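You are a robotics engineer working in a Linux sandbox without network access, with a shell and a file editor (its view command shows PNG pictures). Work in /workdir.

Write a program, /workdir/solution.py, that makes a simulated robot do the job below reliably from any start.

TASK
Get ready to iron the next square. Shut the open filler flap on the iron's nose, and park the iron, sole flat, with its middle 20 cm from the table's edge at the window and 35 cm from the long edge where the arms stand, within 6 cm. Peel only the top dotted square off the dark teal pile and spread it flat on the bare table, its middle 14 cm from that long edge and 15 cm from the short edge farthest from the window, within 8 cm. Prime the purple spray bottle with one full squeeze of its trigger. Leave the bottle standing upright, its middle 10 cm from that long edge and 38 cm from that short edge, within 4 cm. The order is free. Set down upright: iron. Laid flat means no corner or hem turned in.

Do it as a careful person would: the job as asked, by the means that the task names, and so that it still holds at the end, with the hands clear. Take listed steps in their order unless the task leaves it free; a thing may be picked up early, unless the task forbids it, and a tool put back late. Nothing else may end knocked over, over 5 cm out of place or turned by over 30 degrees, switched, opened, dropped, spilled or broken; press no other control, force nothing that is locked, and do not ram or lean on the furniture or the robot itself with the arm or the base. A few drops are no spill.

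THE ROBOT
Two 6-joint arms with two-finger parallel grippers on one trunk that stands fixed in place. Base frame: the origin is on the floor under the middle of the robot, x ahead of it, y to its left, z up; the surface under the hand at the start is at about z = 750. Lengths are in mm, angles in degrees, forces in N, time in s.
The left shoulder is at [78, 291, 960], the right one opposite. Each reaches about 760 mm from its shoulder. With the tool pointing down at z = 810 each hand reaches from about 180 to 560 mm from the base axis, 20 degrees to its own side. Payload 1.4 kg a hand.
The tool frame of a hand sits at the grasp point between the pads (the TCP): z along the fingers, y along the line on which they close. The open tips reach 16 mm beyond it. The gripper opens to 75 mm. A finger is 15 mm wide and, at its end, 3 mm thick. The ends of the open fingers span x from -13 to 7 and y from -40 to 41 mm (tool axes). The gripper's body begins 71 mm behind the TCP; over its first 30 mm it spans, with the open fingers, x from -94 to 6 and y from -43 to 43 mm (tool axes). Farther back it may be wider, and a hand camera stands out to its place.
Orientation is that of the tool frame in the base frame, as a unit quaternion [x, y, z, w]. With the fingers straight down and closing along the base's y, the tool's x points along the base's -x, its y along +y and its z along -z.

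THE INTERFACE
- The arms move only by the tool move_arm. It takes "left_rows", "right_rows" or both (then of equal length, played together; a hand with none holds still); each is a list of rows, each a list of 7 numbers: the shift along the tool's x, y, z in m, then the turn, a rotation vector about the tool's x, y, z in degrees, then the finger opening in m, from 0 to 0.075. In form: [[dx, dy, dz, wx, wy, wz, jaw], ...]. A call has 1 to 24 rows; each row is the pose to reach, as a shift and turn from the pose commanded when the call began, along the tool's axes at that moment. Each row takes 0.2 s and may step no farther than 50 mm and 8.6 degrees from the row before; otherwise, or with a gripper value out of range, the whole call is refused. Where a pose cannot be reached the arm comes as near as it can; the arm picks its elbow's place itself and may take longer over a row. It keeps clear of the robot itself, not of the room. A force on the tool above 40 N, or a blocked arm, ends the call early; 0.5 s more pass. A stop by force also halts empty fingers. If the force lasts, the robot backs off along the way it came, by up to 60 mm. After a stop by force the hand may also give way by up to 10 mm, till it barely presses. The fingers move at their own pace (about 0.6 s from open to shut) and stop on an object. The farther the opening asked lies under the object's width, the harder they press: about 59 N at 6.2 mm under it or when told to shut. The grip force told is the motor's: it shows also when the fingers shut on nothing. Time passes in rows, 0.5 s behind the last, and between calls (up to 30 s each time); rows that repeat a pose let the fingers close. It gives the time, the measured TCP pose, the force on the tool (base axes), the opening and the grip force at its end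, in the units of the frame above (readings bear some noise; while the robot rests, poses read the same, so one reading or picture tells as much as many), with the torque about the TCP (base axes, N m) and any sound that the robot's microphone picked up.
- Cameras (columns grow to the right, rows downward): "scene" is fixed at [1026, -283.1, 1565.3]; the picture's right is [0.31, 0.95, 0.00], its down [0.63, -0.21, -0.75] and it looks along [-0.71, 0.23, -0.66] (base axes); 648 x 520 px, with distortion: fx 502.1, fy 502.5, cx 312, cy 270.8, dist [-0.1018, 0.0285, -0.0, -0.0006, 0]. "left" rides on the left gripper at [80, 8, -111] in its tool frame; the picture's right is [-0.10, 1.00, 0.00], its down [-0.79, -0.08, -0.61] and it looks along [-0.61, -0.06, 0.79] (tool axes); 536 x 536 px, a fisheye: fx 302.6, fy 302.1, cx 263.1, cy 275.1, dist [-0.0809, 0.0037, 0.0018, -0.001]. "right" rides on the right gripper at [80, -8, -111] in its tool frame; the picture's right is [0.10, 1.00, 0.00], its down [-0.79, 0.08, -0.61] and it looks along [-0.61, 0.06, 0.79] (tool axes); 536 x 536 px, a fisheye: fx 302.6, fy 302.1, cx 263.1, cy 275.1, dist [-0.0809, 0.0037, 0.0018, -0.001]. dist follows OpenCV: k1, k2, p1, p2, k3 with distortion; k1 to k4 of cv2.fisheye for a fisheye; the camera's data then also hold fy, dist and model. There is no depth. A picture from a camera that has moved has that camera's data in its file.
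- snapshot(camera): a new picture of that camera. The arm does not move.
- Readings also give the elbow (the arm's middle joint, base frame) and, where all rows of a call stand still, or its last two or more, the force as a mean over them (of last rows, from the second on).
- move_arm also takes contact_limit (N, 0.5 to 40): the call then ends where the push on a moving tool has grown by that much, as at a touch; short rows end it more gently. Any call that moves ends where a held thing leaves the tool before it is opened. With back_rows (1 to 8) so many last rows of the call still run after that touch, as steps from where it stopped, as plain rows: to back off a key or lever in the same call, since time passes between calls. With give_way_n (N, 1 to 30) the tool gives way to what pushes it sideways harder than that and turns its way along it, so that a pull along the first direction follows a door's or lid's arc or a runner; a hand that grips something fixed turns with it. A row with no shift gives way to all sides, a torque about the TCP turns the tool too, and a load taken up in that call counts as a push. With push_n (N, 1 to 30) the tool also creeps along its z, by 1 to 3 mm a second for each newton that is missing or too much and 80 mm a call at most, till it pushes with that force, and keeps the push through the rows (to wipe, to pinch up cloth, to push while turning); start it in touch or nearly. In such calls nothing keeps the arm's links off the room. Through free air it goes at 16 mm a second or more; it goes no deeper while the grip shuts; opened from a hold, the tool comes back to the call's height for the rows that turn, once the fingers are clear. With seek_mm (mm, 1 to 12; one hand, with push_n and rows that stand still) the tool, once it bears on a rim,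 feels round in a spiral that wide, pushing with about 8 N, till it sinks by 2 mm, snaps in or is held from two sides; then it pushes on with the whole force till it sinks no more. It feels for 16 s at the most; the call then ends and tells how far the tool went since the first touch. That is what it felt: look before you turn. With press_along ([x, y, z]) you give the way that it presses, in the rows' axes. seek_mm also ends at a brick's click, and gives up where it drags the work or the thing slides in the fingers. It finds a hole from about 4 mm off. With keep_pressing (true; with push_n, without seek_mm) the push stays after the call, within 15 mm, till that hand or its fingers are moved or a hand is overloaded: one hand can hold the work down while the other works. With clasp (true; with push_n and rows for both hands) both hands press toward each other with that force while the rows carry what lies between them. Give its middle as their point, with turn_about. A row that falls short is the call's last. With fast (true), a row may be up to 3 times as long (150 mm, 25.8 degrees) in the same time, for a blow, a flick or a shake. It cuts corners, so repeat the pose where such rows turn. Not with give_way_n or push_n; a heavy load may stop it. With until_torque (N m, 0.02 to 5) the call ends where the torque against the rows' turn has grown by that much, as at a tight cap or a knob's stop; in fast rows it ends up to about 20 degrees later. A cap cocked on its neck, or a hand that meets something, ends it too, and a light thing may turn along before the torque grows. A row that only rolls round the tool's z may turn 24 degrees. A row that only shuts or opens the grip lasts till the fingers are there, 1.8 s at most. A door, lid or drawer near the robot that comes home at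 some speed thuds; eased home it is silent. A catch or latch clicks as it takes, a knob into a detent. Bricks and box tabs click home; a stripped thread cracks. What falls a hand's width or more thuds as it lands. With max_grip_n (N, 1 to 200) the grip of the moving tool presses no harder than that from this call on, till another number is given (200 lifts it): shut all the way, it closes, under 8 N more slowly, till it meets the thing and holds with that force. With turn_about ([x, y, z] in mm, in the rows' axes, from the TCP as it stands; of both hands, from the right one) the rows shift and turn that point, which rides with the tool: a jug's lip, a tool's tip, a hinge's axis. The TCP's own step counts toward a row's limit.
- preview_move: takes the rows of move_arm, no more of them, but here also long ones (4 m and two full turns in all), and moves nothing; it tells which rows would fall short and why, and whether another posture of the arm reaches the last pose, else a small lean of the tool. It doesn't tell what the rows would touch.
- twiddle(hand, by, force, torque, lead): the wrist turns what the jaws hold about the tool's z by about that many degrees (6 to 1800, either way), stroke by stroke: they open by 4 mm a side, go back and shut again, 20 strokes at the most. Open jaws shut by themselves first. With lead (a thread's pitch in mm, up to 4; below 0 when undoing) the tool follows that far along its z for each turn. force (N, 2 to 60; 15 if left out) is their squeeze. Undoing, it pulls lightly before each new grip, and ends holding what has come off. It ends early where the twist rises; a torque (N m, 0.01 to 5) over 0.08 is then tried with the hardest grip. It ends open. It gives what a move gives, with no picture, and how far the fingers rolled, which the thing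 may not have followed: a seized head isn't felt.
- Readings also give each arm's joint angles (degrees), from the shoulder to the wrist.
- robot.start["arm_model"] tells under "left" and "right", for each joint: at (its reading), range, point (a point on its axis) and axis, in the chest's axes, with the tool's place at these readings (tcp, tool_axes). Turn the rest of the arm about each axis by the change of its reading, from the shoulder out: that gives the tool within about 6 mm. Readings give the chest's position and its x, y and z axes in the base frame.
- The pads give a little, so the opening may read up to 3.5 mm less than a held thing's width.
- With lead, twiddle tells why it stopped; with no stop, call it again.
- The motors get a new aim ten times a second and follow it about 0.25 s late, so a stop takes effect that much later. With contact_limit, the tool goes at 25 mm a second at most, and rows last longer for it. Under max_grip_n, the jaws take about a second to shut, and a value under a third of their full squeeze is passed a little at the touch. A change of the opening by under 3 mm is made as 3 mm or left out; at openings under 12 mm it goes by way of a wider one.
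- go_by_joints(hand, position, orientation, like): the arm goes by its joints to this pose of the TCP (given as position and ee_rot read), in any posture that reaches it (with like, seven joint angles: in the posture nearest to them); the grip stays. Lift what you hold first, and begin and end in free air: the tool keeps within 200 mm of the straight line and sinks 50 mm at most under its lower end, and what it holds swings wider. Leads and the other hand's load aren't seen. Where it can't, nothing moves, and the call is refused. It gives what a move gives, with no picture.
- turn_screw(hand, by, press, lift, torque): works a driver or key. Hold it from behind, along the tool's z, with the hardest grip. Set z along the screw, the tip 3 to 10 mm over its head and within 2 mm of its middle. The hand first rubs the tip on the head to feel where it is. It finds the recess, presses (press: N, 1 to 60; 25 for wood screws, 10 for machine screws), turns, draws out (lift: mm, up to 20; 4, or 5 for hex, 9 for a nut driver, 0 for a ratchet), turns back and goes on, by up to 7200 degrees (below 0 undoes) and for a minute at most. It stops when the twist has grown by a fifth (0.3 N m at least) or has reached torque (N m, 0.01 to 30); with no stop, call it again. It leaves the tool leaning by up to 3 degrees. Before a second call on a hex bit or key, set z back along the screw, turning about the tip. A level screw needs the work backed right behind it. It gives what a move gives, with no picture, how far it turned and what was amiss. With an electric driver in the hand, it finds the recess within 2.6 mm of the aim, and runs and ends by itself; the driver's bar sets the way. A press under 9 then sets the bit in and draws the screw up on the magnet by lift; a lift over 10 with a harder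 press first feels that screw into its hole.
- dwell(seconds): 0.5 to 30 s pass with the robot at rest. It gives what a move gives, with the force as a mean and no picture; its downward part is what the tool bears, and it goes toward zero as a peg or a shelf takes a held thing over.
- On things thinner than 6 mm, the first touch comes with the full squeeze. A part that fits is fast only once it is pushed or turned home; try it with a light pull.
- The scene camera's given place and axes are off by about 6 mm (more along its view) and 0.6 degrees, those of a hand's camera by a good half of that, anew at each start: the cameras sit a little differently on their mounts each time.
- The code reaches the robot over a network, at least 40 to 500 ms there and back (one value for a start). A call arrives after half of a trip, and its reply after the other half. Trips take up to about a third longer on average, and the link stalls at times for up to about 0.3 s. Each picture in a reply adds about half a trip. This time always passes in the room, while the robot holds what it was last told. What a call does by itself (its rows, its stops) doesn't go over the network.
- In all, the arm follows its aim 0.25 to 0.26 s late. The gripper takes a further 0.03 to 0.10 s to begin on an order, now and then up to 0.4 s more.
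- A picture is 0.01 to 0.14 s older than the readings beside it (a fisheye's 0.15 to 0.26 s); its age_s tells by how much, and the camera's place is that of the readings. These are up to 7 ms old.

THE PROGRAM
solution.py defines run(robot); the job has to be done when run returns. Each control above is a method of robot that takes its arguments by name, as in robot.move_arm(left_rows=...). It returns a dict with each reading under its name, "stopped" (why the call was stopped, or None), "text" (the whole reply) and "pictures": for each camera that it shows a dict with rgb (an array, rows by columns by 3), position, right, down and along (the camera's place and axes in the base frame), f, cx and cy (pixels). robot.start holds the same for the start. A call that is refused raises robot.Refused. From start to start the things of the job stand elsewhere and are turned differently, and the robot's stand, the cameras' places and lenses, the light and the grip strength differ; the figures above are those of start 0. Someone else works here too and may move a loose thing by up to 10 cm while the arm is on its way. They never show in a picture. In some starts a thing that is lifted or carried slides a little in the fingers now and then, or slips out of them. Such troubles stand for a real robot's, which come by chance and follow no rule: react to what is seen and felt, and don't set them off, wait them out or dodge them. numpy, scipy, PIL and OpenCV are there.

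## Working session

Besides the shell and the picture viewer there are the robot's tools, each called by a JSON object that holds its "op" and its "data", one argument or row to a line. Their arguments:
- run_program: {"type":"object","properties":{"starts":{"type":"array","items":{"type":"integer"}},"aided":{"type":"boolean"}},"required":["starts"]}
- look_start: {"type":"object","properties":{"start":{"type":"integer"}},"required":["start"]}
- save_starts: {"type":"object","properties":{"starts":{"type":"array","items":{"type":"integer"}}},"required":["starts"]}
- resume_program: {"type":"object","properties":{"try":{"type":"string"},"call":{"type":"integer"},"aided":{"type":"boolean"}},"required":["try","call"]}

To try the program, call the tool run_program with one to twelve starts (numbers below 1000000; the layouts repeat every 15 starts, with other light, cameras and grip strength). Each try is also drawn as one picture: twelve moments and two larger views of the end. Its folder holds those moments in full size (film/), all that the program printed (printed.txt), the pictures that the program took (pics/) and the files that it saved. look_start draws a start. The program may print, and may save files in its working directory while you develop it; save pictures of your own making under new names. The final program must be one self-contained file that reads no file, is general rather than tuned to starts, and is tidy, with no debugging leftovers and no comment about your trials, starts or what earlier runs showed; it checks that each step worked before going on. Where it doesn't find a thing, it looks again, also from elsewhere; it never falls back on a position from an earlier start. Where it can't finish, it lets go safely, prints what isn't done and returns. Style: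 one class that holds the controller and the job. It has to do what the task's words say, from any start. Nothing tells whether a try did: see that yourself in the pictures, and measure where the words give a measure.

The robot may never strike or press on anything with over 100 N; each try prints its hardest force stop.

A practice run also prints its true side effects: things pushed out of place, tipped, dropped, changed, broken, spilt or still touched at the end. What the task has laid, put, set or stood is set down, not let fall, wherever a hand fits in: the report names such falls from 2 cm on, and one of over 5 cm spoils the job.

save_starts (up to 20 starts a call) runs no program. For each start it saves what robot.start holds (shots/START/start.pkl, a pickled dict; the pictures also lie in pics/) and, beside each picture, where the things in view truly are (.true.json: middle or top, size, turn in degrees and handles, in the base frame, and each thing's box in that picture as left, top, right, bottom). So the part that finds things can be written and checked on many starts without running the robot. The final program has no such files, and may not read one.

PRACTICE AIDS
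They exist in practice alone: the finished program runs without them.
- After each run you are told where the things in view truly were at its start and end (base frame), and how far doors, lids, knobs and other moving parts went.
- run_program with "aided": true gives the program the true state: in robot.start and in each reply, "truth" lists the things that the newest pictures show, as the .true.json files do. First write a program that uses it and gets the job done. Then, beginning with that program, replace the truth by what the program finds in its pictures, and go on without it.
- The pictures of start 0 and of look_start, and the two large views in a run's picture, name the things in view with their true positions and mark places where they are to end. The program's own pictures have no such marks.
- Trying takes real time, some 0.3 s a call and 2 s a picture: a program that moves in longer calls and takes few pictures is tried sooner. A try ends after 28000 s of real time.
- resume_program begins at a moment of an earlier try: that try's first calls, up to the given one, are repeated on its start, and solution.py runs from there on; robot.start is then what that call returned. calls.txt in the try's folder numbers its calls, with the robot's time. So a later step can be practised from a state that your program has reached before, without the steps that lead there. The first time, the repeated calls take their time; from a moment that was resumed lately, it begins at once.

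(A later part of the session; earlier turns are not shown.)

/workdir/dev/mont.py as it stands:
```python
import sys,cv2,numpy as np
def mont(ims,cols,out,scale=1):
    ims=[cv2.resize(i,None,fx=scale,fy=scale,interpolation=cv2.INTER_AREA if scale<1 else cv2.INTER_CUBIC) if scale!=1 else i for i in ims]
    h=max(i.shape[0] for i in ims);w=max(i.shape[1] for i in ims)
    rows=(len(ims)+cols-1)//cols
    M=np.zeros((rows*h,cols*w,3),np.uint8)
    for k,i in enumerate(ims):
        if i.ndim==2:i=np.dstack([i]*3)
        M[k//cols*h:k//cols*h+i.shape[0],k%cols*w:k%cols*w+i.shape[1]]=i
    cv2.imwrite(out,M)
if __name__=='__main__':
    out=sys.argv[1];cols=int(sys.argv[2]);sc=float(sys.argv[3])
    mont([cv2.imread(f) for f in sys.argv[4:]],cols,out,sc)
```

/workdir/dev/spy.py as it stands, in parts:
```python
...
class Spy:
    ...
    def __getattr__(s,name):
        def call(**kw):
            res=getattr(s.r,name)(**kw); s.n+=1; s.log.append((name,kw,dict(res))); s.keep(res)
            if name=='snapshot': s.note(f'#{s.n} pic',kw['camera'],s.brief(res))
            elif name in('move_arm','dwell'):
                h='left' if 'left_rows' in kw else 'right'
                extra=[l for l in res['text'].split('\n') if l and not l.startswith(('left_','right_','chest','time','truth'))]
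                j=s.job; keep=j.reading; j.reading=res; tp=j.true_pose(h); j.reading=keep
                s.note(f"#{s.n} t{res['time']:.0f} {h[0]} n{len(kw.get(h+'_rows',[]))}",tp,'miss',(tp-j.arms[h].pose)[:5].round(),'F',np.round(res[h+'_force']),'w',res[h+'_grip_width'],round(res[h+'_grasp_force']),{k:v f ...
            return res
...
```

```bash
cd /workdir; tail -22 runs/006_start0/notes.txt | cut -c1-230; echo ======; cut -c1-200 runs/006_start3/notes.txt | sed -n '14,200p'
```

```text
  File "solution.py", line 966, in body
    j.survey(); j.place_bottle(); j.wait_aside('left'); j.shut_flap(); j.park_iron(); j.prime_bottle(); j.wait_aside('right'); j.look('scene')
                                                                       ~~~~~~~~~~~^^
  File "solution.py", line 955, in g
    r=f(*a,**k); spy.note('<<',name,r if not isinstance(r,list) else ''); return r
  File "solution.py", line 837, in park_iron
    hover, grasp, lifted, corner, over, down, off = self.close_in("iron", "right", self.iron_plan, 940)
                                                    ~~~~~~~~~~~~~^^^^^^^^^^^^^^^^^^^^^^^^^^^^^^^^^^^^^^
  File "solution.py", line 798, in close_in
    self.travel(hand, plan()[0], clear)
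                      ~~~~^^
  File "solution.py", line 832, in iron_plan
    return self.first_in_reach("right", (
           ~~~~~~~~~~~~~~~~~~~^^^^^^^^^^^
        [np.r_[placed(iron, HANDLE + [0, 0, lift]), iron[3], pitch] for iron, lift in stops]
        ^^^^^^^^^^^^^^^^^^^^^^^^^^^^^^^^^^^^^^^^^^^^^^^^^^^^^^^^^^^^^^^^^^^^^^^^^^^^^^^^^^^^
        for pitch in range(5, 41, 5)))
        ^^^^^^^^^^^^^^^^^^^^^^^^^^^^^^
  File "solution.py", line 765, in first_in_reach
    raise RuntimeError(f"out of the {hand} hand's reach")
RuntimeError: out of the right hand's reach

======
#13 pic scene er flap 78.3; iron [466, -286, 812] h52 tilt1; top [616, 207, 755] z759.0 open1.0; bottle [307, 136, 862] h137 tilt0
<< find_iron [ 474.9 -295.   753.    51.5]
<< find_bottle [314.2 124.7 750.  136.5]
<< find_table [240.7 610.1 750.    0.5]
<< survey None
>> place_bottle
#14 t29 l n10 [ 315.8  126.1 1015.8  -43.7   10.3] miss [ 2.  1. -0. -0.  0.] F [-4.  2. -3.] w 75.1 0  left joints allow a turn about the tool's z of: [110.0, -130.0]
#15 pic left er flap 78.3; iron [466, -286, 812] h52 tilt1; top [616, 207, 755] z759.0 open1.0; bottle [307, 136, 862] h137 tilt0
<< find_bottle [310.8 133.7 750.  135.4]
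#16 t31 l n2 [ 312.9  133.  1013.2  -44.8    9.6] miss [ 2. -1. -3. -0. -0.] F [ 1. -3.  2.] w 75.1 0  left joints allow a turn about the tool's z of: [110.0, -130.0]
#17 t32 l n1 [ 310.8  134.3 1017.4  -44.8   10.3] miss [ 0.  1.  1. -0.  0.] F [ 5. -3.  4.] w 75.1 0  left joints allow a turn about the tool's z of: [110.0, -130.0]
#18 t35 l n6 [309.  134.8 957.5 -44.9  10.3] miss [-2.  1.  1. -0.  0.] F [ 3. -2.  2.] w 75.1 0  left joints allow a turn about the tool's z of: [110.0, -130.0]
#19 t36 l n1 [310.7 134.5 957.  -44.5  10.4] miss [-0.  1.  1.  0.  0.] F [-4.  3. -3.] w 75.1 0  left joints allow a turn about the tool's z of: [110.0, -130.0]
#20 pic left er flap 78.3; iron [466, -286, 812] h52 tilt1; top [616, 207, 755] z759.0 open1.0; bottle [307, 136, 862] h137 tilt0
#21 t38 l n2 [310.2 134.3 956.4 -44.5  10.1] miss [-1.  1.  0.  0.  0.] F [-2.  2. -1.] w 23.8 54  left joints allow a turn about the tool's z of: [110.0, -130.0]
#22 pic left er flap 78.3; iron [466, -286, 812] h52 tilt1; top [616, 207, 755] z759.0 open1.0; bottle [307, 136, 862] h134 tilt0
#23 t41 l n3 [305.2 136.4 960.8 -44.7   8.4] miss [-6.  3. -9. -0. -2.] F [-3.  2. -6.] w 23.8 54  left joints allow a turn about the tool's z of: [110.0, -130.0]
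#24 t42 l n1 [312.8 132.3 970.8 -44.5  10.1] miss [ 2. -1.  1.  0.  0.] F [-4.  3. -8.] w 23.8 54  left joints allow a turn about the tool's z of: [110.0, -130.0]
#25 pic left er flap 78.3; iron [466, -286, 812] h52 tilt1; top [616, 207, 755] z759.0 open1.0; bottle [309, 133, 876] h134 tilt0
#26 t46 l n10 [348.3 229.2 968.   -7.9   9.4] miss [ 0. -1. -2. -0. -1.] F [-0. -0. -5.] w 23.8 54  left joints allow a turn about the tool's z of: [130.0, -110.0]
#27 pic left er flap 78.3; iron [466, -286, 812] h52 tilt1; top [616, 207, 755] z759.0 open1.0; bottle [342, 225, 873] h171 tilt1
#28 t48 l n5 [349.5 229.2 957.2  -7.8  10.3] miss [ 2. -1.  7. -0.  0.] F [ 4. -2.  2.] w 23.8 55  left joints allow a turn about the tool's z of: [130.0, -110.0]
#29 t51 l n2 [352.5 229.  958.3  -7.6  11.1] miss [ 3. -0.  1.  0.  1.] F [ 2. -1.  0.] w 75.1 0  left joints allow a turn about the tool's z of: [130.0, -110.0]
#30 t53 l n5 [ 348.   230.  1015.    -7.4   10.8] miss [-0. -1. -1.  0.  1.] F [-2. -0. -2.] w 75.1 0  left joints allow a turn about the tool's z of: [130.0, -110.0]
#31 pic left er flap 78.3; iron [466, -286, 812] h52 tilt1; top [616, 207, 755] z759.0 open1.0; bottle [345, 226, 862] h171 tilt0
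<< find_bottle [349.5 231.2 750.  171.6]
<< place_bottle True
#32 t56 l n7 [ 331.2  420.1 1041.3    0.4   15.7] miss [1. 0. 1. 0. 1.] F [-1. -1. -1.] w 75.1 0  left joints allow a turn about the tool's z of: [100.0, -150.0]
>> shut_flap
#33 t59 r n11 [ 527.5 -233.7  950.8   51.2   15.2] miss [ 1. -4.  2. -0.  0.] F [-5. -1. -2.] w 75.1 0  right joints allow a turn about the tool's z of: [160.0, -70.0]
#34 pic right er flap 78.3; iron [466, -286, 812] h52 tilt1; top [616, 207, 755] z759.0 open1.0; bottle [345, 226, 862] h171 tilt0
<< find_iron [ 468.8 -280.7  753.    54.1]
#35 t62 r n3 [ 519.  -214.5  943.4   53.8   14.5] miss [ 1. -1. -6. -0. -0.] F [9. 1. 2.] w 75.1 0  right joints allow a turn about the tool's z of: [160.0, -70.0]
#36 pic right er flap 78.3; iron [466, -286, 812] h52 tilt1; top [616, 207, 755] z759.0 open1.0; bottle [345, 226, 862] h171 tilt0
<< find_iron [ 469.3 -280.9  753.    54.4]
#37 t65 r n2 [ 519.3 -214.8  942.7   54.2   14.6] miss [ 1. -2. -7. -0. -0.] F [ 8. -0.  2.] w 3.8 0  right joints allow a turn about the tool's z of: [160.0, -70.0]
#38 t66 r n1 [ 517.5 -212.5  945.6   54.3   14.7] miss [-0.  0. -4. -0. -0.] F [ 3.  0. -1.] w 3.8 0  right joints allow a turn about the tool's z of: [160.0, -70.0]
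#39 t68 r n1 [ 517.6 -213.   951.    54.4   15. ] miss [-0. -0.  2. -0.  0.] F [-2.  0. -1.] w 3.8 0  right joints allow a turn about the tool's z of: [170.0, -70.0]
#40 t69 r n1 [ 517.8 -212.9  951.    54.5   15. ] miss [-0.  0.  2.  0. -0.] F [ 0.  0. -1.] w 3.8 0  right joints allow a turn about the tool's z of: [170.0, -70.0]
#41 t71 r n8 [ 518.2 -212.   876.8   54.5   15.9] miss [0. 1. 8. 0. 1.] F [2. 0. 1.] w 3.8 0  right joints allow a turn about the tool's z of: [170.0, -70.0]
#42 t75 r n13 [ 523.8 -210.3  846.9   54.6   17.2] miss [  6.   3. -22.   0.   2.] F [ 1. -0.  4.] w 3.8 0 {'push_n': 4} right joints allow a turn about the tool's z of: [170.0, -70.0]
#43 t78 r n13 [ 529.6 -207.   836.8   54.6   18.8] miss [ 12.   6. -32.   0.   4.] F [ 2. -0.  9.] w 3.8 0 {'push_n': 8} right joints allow a turn about the tool's z of: [170.0, -70.0]
#44 t82 r n13 [ 531.6 -207.1  833.7   54.4   19.2] miss [ 14.   6. -36.   0.   4.] F [-1.  0. 14.] w 3.8 1 {'push_n': 14} right joints allow a turn about the tool's z of: [170.0, -70.0] heard: click
#45 t84 r n7 [ 500.7 -215.9  898.5   54.4   11.5] miss [-17.  -3. -51.  -0.  -4.] F [-1. -1. -3.] w 3.8 0  right joints allow a turn about the tool's z of: [170.0, -70.0]
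#46 t86 r n2 [ 501.1 -215.6  902.2   54.3   11.4] miss [-17.  -3. -47.  -0.  -4.] F [-3. -1. -2.] w 75.1 0  right joints allow a turn about the tool's z of: [170.0, -70.0]
<< shut_flap True
>> park_iron
#47 t89 r n6 [ 441.9 -309.   876.5   54.9   17.4] miss [-10.  -4. -40.   0.  -3.] F [-0. -1.  2.] w 75.1 0  right joints allow a turn about the tool's z of: [180.0, -60.0]
#48 pic right er flap -0.0; iron [466, -286, 812] h52 tilt1; top [616, 207, 755] z759.0 open1.0; bottle [345, 226, 862] h171 tilt0
<< find_iron [ 469.7 -279.3  753.    53.2]
#49 t91 r n2 [ 441.1 -308.1  876.1   53.9   17.2] miss [-11.  -5. -40.   1.  -3.] F [-0. -0.  1.] w 75.1 0  right joints allow a turn about the tool's z of: [180.0, -60.0]
#50 t93 r n2 [ 447.8 -305.2  903.7   53.    18.6] miss [ -4.  -2. -12.  -0.  -1.] F [-1. -1. -2.] w 75.1 0  right joints allow a turn about the tool's z of: [180.0, -60.0]
#51 t94 r n1 [ 450.6 -302.3  917.1   52.9   20. ] miss [-1.  1.  1. -0. -0.] F [-1. -1. -3.] w 75.1 0  right joints allow a turn about the tool's z of: [180.0, -60.0]
#52 t96 r n7 [ 454.1 -302.7  864.3   53.    20.8] miss [ 2.  1. 13. -0.  1.] F [-0. -1.  1.] w 75.1 0  right joints allow a turn about the tool's z of: [180.0, -60.0]
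#53 t98 r n1 [ 452.2 -302.   850.7   53.2   20.2] miss [ 0.  1. -0. -0.  0.] F [3. 1. 3.] w 75.1 0  right joints allow a turn about the tool's z of: [180.0, -60.0]
#54 pic right er flap -0.0; iron [466, -286, 812] h52 tilt1; top [616, 207, 755] z759.0 open1.0; bottle [345, 226, 862] h171 tilt0
#55 t100 r n2 [ 453.2 -302.1  849.9   53.4   20.3] miss [ 1.  1. -1.  0.  0.] F [ 0. -1.  1.] w 35.1 54  right joints allow a turn about the tool's z of: [180.0, -60.0]
#56 pic right er flap -0.0; iron [466, -285, 812] h52 tilt1; top [616, 207, 755] z759.0 open1.0; bottle [345, 226, 862] h171 tilt0
#57 t103 r n6 [ 436.5 -301.6  857.2   53.4   17.7] miss [-15.   2. -29.   0.  -2.] F [ -3.  -0. -10.] w 35.1 54  right joints allow a turn about the tool's z of: [180.0, -60.0]
#58 t104 r n1 [ 445.6 -304.1  875.1   53.1   18.4] miss [ -6.  -1. -11.  -0.  -2.] F [  0.  -1. -14.] w 35.1 54  right joints allow a turn about the tool's z of: [180.0, -60.0]
#59 t106 r n1 [ 450.  -304.7  884.2   53.    19. ] miss [-2. -1. -2. -0. -1.] F [ -5.   0. -12.] w 35.1 54  right joints allow a turn about the tool's z of: [180.0, -60.0]
#60 pic right er flap -0.0; iron [461, -288, 844] h52 tilt1; top [616, 207, 755] z759.0 open1.0; bottle [345, 226, 862] h171 tilt0
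#61 pic scene er flap -0.0; iron [462, -288, 845] h52 tilt1; top [616, 207, 755] z759.0 open1.0; bottle [345, 226, 862] h171 tilt0
#62 t110 r n11 [ 437.8 -425.9  884.2    1.4   17.8] miss [-2. 11.  8.  1. -2.] F [ -5.   2. -10.] w 35.1 54  right joints allow a turn about the tool's z of: [140.0, -100.0]
#63 pic right er flap -0.0; iron [459, -430, 844] h0 tilt2; top [616, 207, 755] z759.0 open1.0; bottle [345, 226, 862] h171 tilt0
#64 t114 r n10 [ 570.1 -431.5  870.1    0.9   17.5] miss [ 0.  6. -6.  0. -3.] F [-10.   2. -11.] w 35.1 55  right joints allow a turn about the tool's z of: [130.0, -100.0]
#65 t115 r n1 [ 570.1 -433.1  862.3    0.5   18.4] miss [  0.   4. -14.  -0.  -2.] F [20. -5. -9.] w 35.1 54  right joints allow a turn about the tool's z of: [130.0, -100.0]
#66 t116 r n1 [ 567.6 -438.2  868.2    0.1   18.8] miss [-2. -1. -8. -0. -1.] F [ -3.   3. -13.] w 35.1 54  right joints allow a turn about the tool's z of: [130.0, -100.0]
#67 t118 r n1 [ 569.9 -438.8  876.6    0.1   19.7] miss [ 0. -2.  1. -0. -0.] F [ -3.   1. -13.] w 35.1 54  right joints allow a turn about the tool's z of: [130.0, -100.0]
#68 pic right er flap -0.0; iron [590, -444, 835] h-1 tilt1; top [616, 207, 755] z759.0 open1.0; bottle [345, 226, 862] h171 tilt0
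#69 pic scene er flap -0.0; iron [590, -444, 835] h-1 tilt1; top [616, 207, 755] z759.0 open1.0; bottle [345, 226, 862] h171 tilt0
#70 t122 r n9 [ 567.  -437.5  850.4    0.1   20.8] miss [-3. -0. 14. -0.  1.] F [10. -4. -7.] w 35.1 54  right joints allow a turn about the tool's z of: [130.0, -100.0]
#71 t124 r n2 [ 586.9 -442.5  890.2    0.2   28.2] miss [20. -5. 40.  0.  7.] F [ 0. -0. -2.] w 75.1 0  right joints allow a turn about the tool's z of: [130.0, -100.0]
#72 t125 r n3 [ 575.6 -437.7  930.9    0.4   22.3] miss [ 6. -1. 15. -0.  2.] F [-2.  0.  1.] w 75.1 0  right joints allow a turn about the tool's z of: [130.0, -100.0]
#73 pic right er flap -0.0; iron [588, -443, 811] h-1 tilt0; top [616, 207, 755] z759.0 open1.0; bottle [345, 226, 862] h171 tilt0
<< find_iron [ 593.2 -435.7  753.    -0.2]
<< park_iron True
>> prime_bottle
#74 t132 r n21 [326.3 135.8 964.7  81.   46.5] miss [ 6. -2. 15. -1.  1.] F [1. 1. 2.] w 75.1 0  right joints allow a turn about the tool's z of: [140.0, -100.0]
#75 pic right er flap -0.0; iron [588, -443, 811] h-1 tilt0; top [616, 207, 755] z759.0 open1.0; bottle [345, 226, 862] h171 tilt0
<< find_bottle [349.2 235.5 750.  173.6]
#76 t135 r n6 [331.8 169.  949.2  83.4  76.8] miss [ 5. -1. 14. -0.  2.] F [-1.  0.  1.] w 75.1 0  right joints allow a turn about the tool's z of: [120.0, -110.0]
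#77 t137 r n1 [328.8 168.6 934.8  83.8  75.2] miss [ 2. -1. -0.  0.  0.] F [-1. -2.  0.] w 75.1 0  right joints allow a turn about the tool's z of: [130.0, -110.0]
#78 t138 r n1 [326.2 170.3 934.7  83.7  75.1] miss [-1.  0. -0.  0.  0.] F [ 0. -1.  1.] w 75.1 0  right joints allow a turn about the tool's z of: [130.0, -110.0]
#79 pic right er flap -0.0; iron [588, -443, 811] h-1 tilt0; top [616, 207, 755] z759.0 open1.0; bottle [345, 226, 862] h171 tilt0
#80 t140 r n5 [327.6 207.8 923.3  84.   74.8] miss [-4. -1. -1.  0. -0.] F [-2. -4.  0.] w 75.1 0  right joints allow a turn about the tool's z of: [120.0, -110.0]
#81 t142 r n1 [329.3 208.2 923.3  83.4  74.7] miss [-2. -0. -2. -0. -0.] F [-2. -4.  1.] w 75.1 0  right joints allow a turn about the tool's z of: [120.0, -110.0]
#82 t143 r n1 [331.4 208.3 924.8  83.3  74.9] miss [ 0. -0.  0. -0. -0.] F [-3. -3.  0.] w 75.1 0  right joints allow a turn about the tool's z of: [120.0, -110.0]
#83 pic right er flap -0.0; iron [588, -443, 811] h-1 tilt0; top [616, 207, 755] z759.0 open1.0; bottle [345, 226, 862] h171 tilt0
#84 t146 r n5 [337.1 236.5 919.   83.4  75.2] miss [ 3. -1.  2. -0.  0.] F [-2. -5.  1.] w 75.1 0  right joints allow a turn about the tool's z of: [120.0, -110.0]
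#85 t147 r n1 [335.2 237.5 917.9  83.4  75.2] miss [ 1.  0.  1. -0.  0.] F [-2. -4.  1.] w 75.1 0  right joints allow a turn about the tool's z of: [120.0, -110.0]
#86 pic right er flap -0.0; iron [588, -443, 811] h-1 tilt0; top [616, 207, 755] z759.0 open1.0; bottle [346, 239, 864] h173 tilt7
#87 t150 r n2 [336.7 237.5 916.8  83.1  74.6] miss [ 2.  0. -0. -0. -0.] F [-2. -4. -0.] w 52.2 54  right joints allow a turn about the tool's z of: [120.0, -110.0] heard: click
#88 pic right er flap -0.0; iron [588, -443, 811] h-1 tilt0; top [616, 207, 755] z759.0 open1.0; trigger 20.0; bottle [342, 239, 864] h173 tilt6
#89 pic scene er flap -0.0; iron [588, -443, 811] h-1 tilt0; top [616, 207, 755] z759.0 open1.0; trigger 20.0; bottle [342, 239, 864] h173 tilt6
#90 t153 r n2 [333.8 238.4 915.8  83.5  74.5] miss [-1.  1. -1. -0. -0.] F [-2. -4.  2.] w 75.1 0  right joints allow a turn about the tool's z of: [120.0, -110.0]
#91 pic right er flap -0.0; iron [588, -443, 811] h-1 tilt0; top [616, 207, 755] z759.0 open1.0; bottle [341, 239, 864] h174 tilt7
#92 t156 r n7 [326.4 173.7 923.9  83.1  73.4] miss [ -0.   4. -11.  -0.  -2.] F [ 2.  4. -1.] w 75.1 0  right joints allow a turn about the tool's z of: [120.0, -110.0]
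#93 t158 r n5 [323.4 141.1 948.   83.1  44.6] miss [-0. -0. -2. -0. -0.] F [-4. -4. -0.] w 75.1 0  right joints allow a turn about the tool's z of: [140.0, -90.0]
#94 pic right er flap -0.0; iron [588, -443, 811] h-1 tilt0; top [616, 207, 755] z759.0 open1.0; bottle [339, 226, 862] h175 tilt0
<< find_bottle [344.1 234.9 750.  175.6]
<< prime_bottle False
#95 t164 r n20 [ 328.  -473.8 1016.7   -0.2    9.8] miss [-2.  6. -3. -0. -0.] F [-3.  3. -3.] w 75.1 0  right joints allow a turn about the tool's z of: [160.0, -90.0]
#96 pic scene er flap -0.0; iron [588, -443, 811] h-1 tilt0; top [616, 207, 755] z759.0 open1.0; bottle [339, 226, 862] h175 tilt0
```

```bash
cd /workdir; sed -i "s/('left_','right_','chest','time','truth')/('left_','right_','chest','time','truth','left joints','right joints')/" dev/spy.py; sed -i 's/ *\(left\|right\) joints allow a turn about the tool.s z of: \[[^]]*\]//' runs/006*/notes.txt; grep -n -B22 -A1 "^Traceback" runs/006_start0/notes.txt | cut -c1-170; ls runs/006_start3/pics | tail -12; for s in 13 4; do grep -A30 '>> prime' runs/006_start$s/notes.txt | grep -o 'trigger.*\|bottle \[.*\| w [0-9.]* [0-9]*.*' | tr '\n' '|'; echo; grep -A14 '>> shut_flap' runs/006_start$s/notes.txt | grep push_n; done
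```

```text
39-#32 t48 l n5 [ 256.4  171.5 1014.    -7.7   10.4] miss [-0.  1. -2. -0.  0.] F [-2.  2. -3.] w 74.9 0
40-#33 pic left er flap 78.2; iron [334, -213, 813] h14 tilt0; top [516, 157, 755] z759.0 open1.0; bottle [260, 167, 862] h-8 tilt0
41-<< find_bottle [259.  168.3 750.   -7.6]
42-<< place_bottle True
43-#34 t51 l n9 [ 329.1  419.1 1040.7    0.3   15.2] miss [-1. -1.  1.  0.  0.] F [-3. -2. -3.] w 74.9 0
44->> shut_flap
45-#35 t54 r n10 [ 430.8 -198.4  953.1   13.8    0.3] miss [1. 2. 4. 0. 0.] F [-5. -3. -2.] w 74.9 0
46-#36 pic right er flap 78.2; iron [334, -213, 813] h14 tilt0; top [516, 157, 755] z759.0 open1.0; bottle [260, 167, 862] h-8 tilt0
47-<< find_iron [ 343.6 -211.8  753.    16.4]
48-#37 t56 r n2 [ 429.3 -188.   952.2   15.9    0.5] miss [ 1. -1.  3. -0.  0.] F [-6. -2. -2.] w 4.8 0
49-#38 t57 r n1 [ 428.6 -186.7  951.5   16.5    0.2] miss [1. 0. 2. 0. 0.] F [-5. -1.  0.] w 4.8 0
50-#39 t58 r n1 [ 427.9 -186.7  950.1   16.4   -0. ] miss [ 0.  0.  1.  0. -0.] F [ 4. -1.  3.] w 4.8 0
51-#40 t60 r n8 [ 429.  -187.5  872.5   16.2    0.2] miss [ 1. -0.  3. -0.  0.] F [2. 1. 3.] w 4.8 0
52-#41 t63 r n13 [ 435.6 -184.7  842.3   16.3    1.7] miss [  8.   2. -27.  -0.   2.] F [0. 0. 3.] w 4.8 0 {'push_n': 4}
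53-#42 t67 r n13 [ 437.6 -184.3  834.8   16.4    2.4] miss [ 10.   3. -34.   0.   2.] F [ 1.  0. 10.] w 4.8 0 {'push_n': 8} heard: click
54-#43 t69 r n7 [ 416.1 -191.1  919.6   16.7   -3.9] miss [-12.  -4. -29.   0.  -4.] F [ 0. -0. -2.] w 4.8 0
55-#44 t70 r n2 [ 416.7 -190.8  921.1   16.7   -3.7] miss [-11.  -4. -28.   0.  -4.] F [ 3.  0. -1.] w 74.9 0
56-<< shut_flap True
57->> park_iron
58-#45 t73 r n8 [ 302.1 -223.7  892.3   16.6    6.9] miss [-13.  -3. -24.   0.  -3.] F [-4. -0. -1.] w 74.9 0
59-#46 pic right er flap -0.0; iron [333, -213, 813] h15 tilt0; top [516, 157, 755] z759.0 open1.0; bottle [260, 167, 862] h-8 tilt0
60-<< find_iron [ 251.5 -237.   753.  -167.8]
61:Traceback (most recent call last):
62-  File "solution.py", line 961, in dev_run
106_right.json
106_right.png
109_right.json
109_right.png
110_scene.json
110_scene.png
112_right.json
112_right.png
115_right.json
115_right.png
118_scene.json
118_scene.png
 w 74.8 0|bottle [291, 226, 862] h172 tilt0|bottle [295.1 231.2 750.  172. ]| w 74.8 0| w 74.8 0| w 74.8 0| w 74.8 0|bottle [291, 226, 862] h172 tilt0| w 74.8 0| w 74.8 0| w 74.8 0| w 74.8 0|bottle [291, 226, 862] h172 tilt0| w 74.8 0| w 74.8 0| w 74.8 0| w 74.8 0|bottle [293, 236, 864] h174 tilt5| w 52.0 57 heard: click|trigger 20.0; bottle [288, 236, 864] h174 tilt5|trigger 20.0; bottle [288, 236, 864] h174 tilt5| w 75.0 0|bottle [286, 237, 864] h175 tilt6| w 75.0 0| w 75.0 0|bottle [285, 226, 862] h175 tilt0|bottle [289.6 230.5 750.  173.9]| w 75.0 0|bottle [285, 226, 862] h175 tilt0|
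#41 t64 r n13 [ 485.7 -171.1  843.5   53.1    7.7] miss [  9.   3. -26.  -0.   3.] F [6. 3. 2.] w 3.0 0 {'push_n': 4}
#42 t67 r n13 [ 488.3 -169.9  835.    53.2    8.3] miss [ 12.   4. -34.  -0.   3.] F [2. 0. 9.] w 3.0 1 {'push_n': 8} heard: click
 w 75.0 0|bottle [290, 173, 862] h172 tilt0|bottle [291.3 175.3 750.  172.3]| w 75.0 0| w 75.0 0| w 75.0 0|bottle [290, 173, 862] h172 tilt0| w 75.0 0| w 75.0 0| w 75.0 0| w 75.0 0|bottle [290, 173, 862] h172 tilt0| w 75.0 0| w 75.0 0| w 75.0 0| w 75.0 0|bottle [291, 183, 864] h173 tilt5| w 51.9 50 heard: click|trigger 20.0; bottle [288, 183, 864] h173 tilt6|trigger 20.0; bottle [288, 183, 864] h173 tilt6| w 75.0 0|bottle [286, 185, 864] h175 tilt6| w 74.9 0| w 74.9 0|bottle [284, 173, 862] h175 tilt0|bottle [285.1 175.2 750.  173.9]| w 74.9 0|bottle [284, 173, 862] h175 tilt0|
#40 t58 r n13 [ 397.8 -106.8  845.    81.     0.7] miss [  3.   2. -24.  -0.   1.] F [-1.  1.  4.] w 3.1 1 {'push_n': 4}
#41 t61 r n13 [ 404.5 -104.7  834.4   81.1    1.4] miss [ 10.   4. -35.  -0.   1.] F [2. 2. 8.] w 3.0 0 {'push_n': 8}
#42 t65 r n13 [ 405.2 -105.   831.9   81.3    1.3] miss [ 10.   3. -37.   0.   1.] F [ 1.  3. 16.] w 3.1 0 {'push_n': 14} heard: click
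```

```bash
cd /workdir; python3 dev/mont.py out/m1.png 3 1 runs/006_start3/pics/{103_right,106_right,109_right,110_scene}.png $(ls runs/006_start0/pics/*right.png | tail -1) runs/006_start3/pics/$(ls runs/006_start3/pics | grep scene.png | sed -n 4p); ls runs/006_start3/pics | grep png | tr '\n' ' '
```

```text
000_left.png 000_right.png 000_scene.png 001_left.png 002_right.png 005_left.png 008_left.png 012_right.png 015_right.png 016_scene.png 019_left.png 025_left.png 027_left.png 031_left.png 033_left.png 039_left.png 043_right.png 045_right.png 061_right.png 069_right.png 071_right.png 076_right.png 077_scene.png 079_right.png 085_right.png 086_scene.png 090_right.png 093_right.png 098_right.png 103_right.png 106_right.png 109_right.png 110_scene.png 112_right.png 115_right.png 118_scene.png 
```

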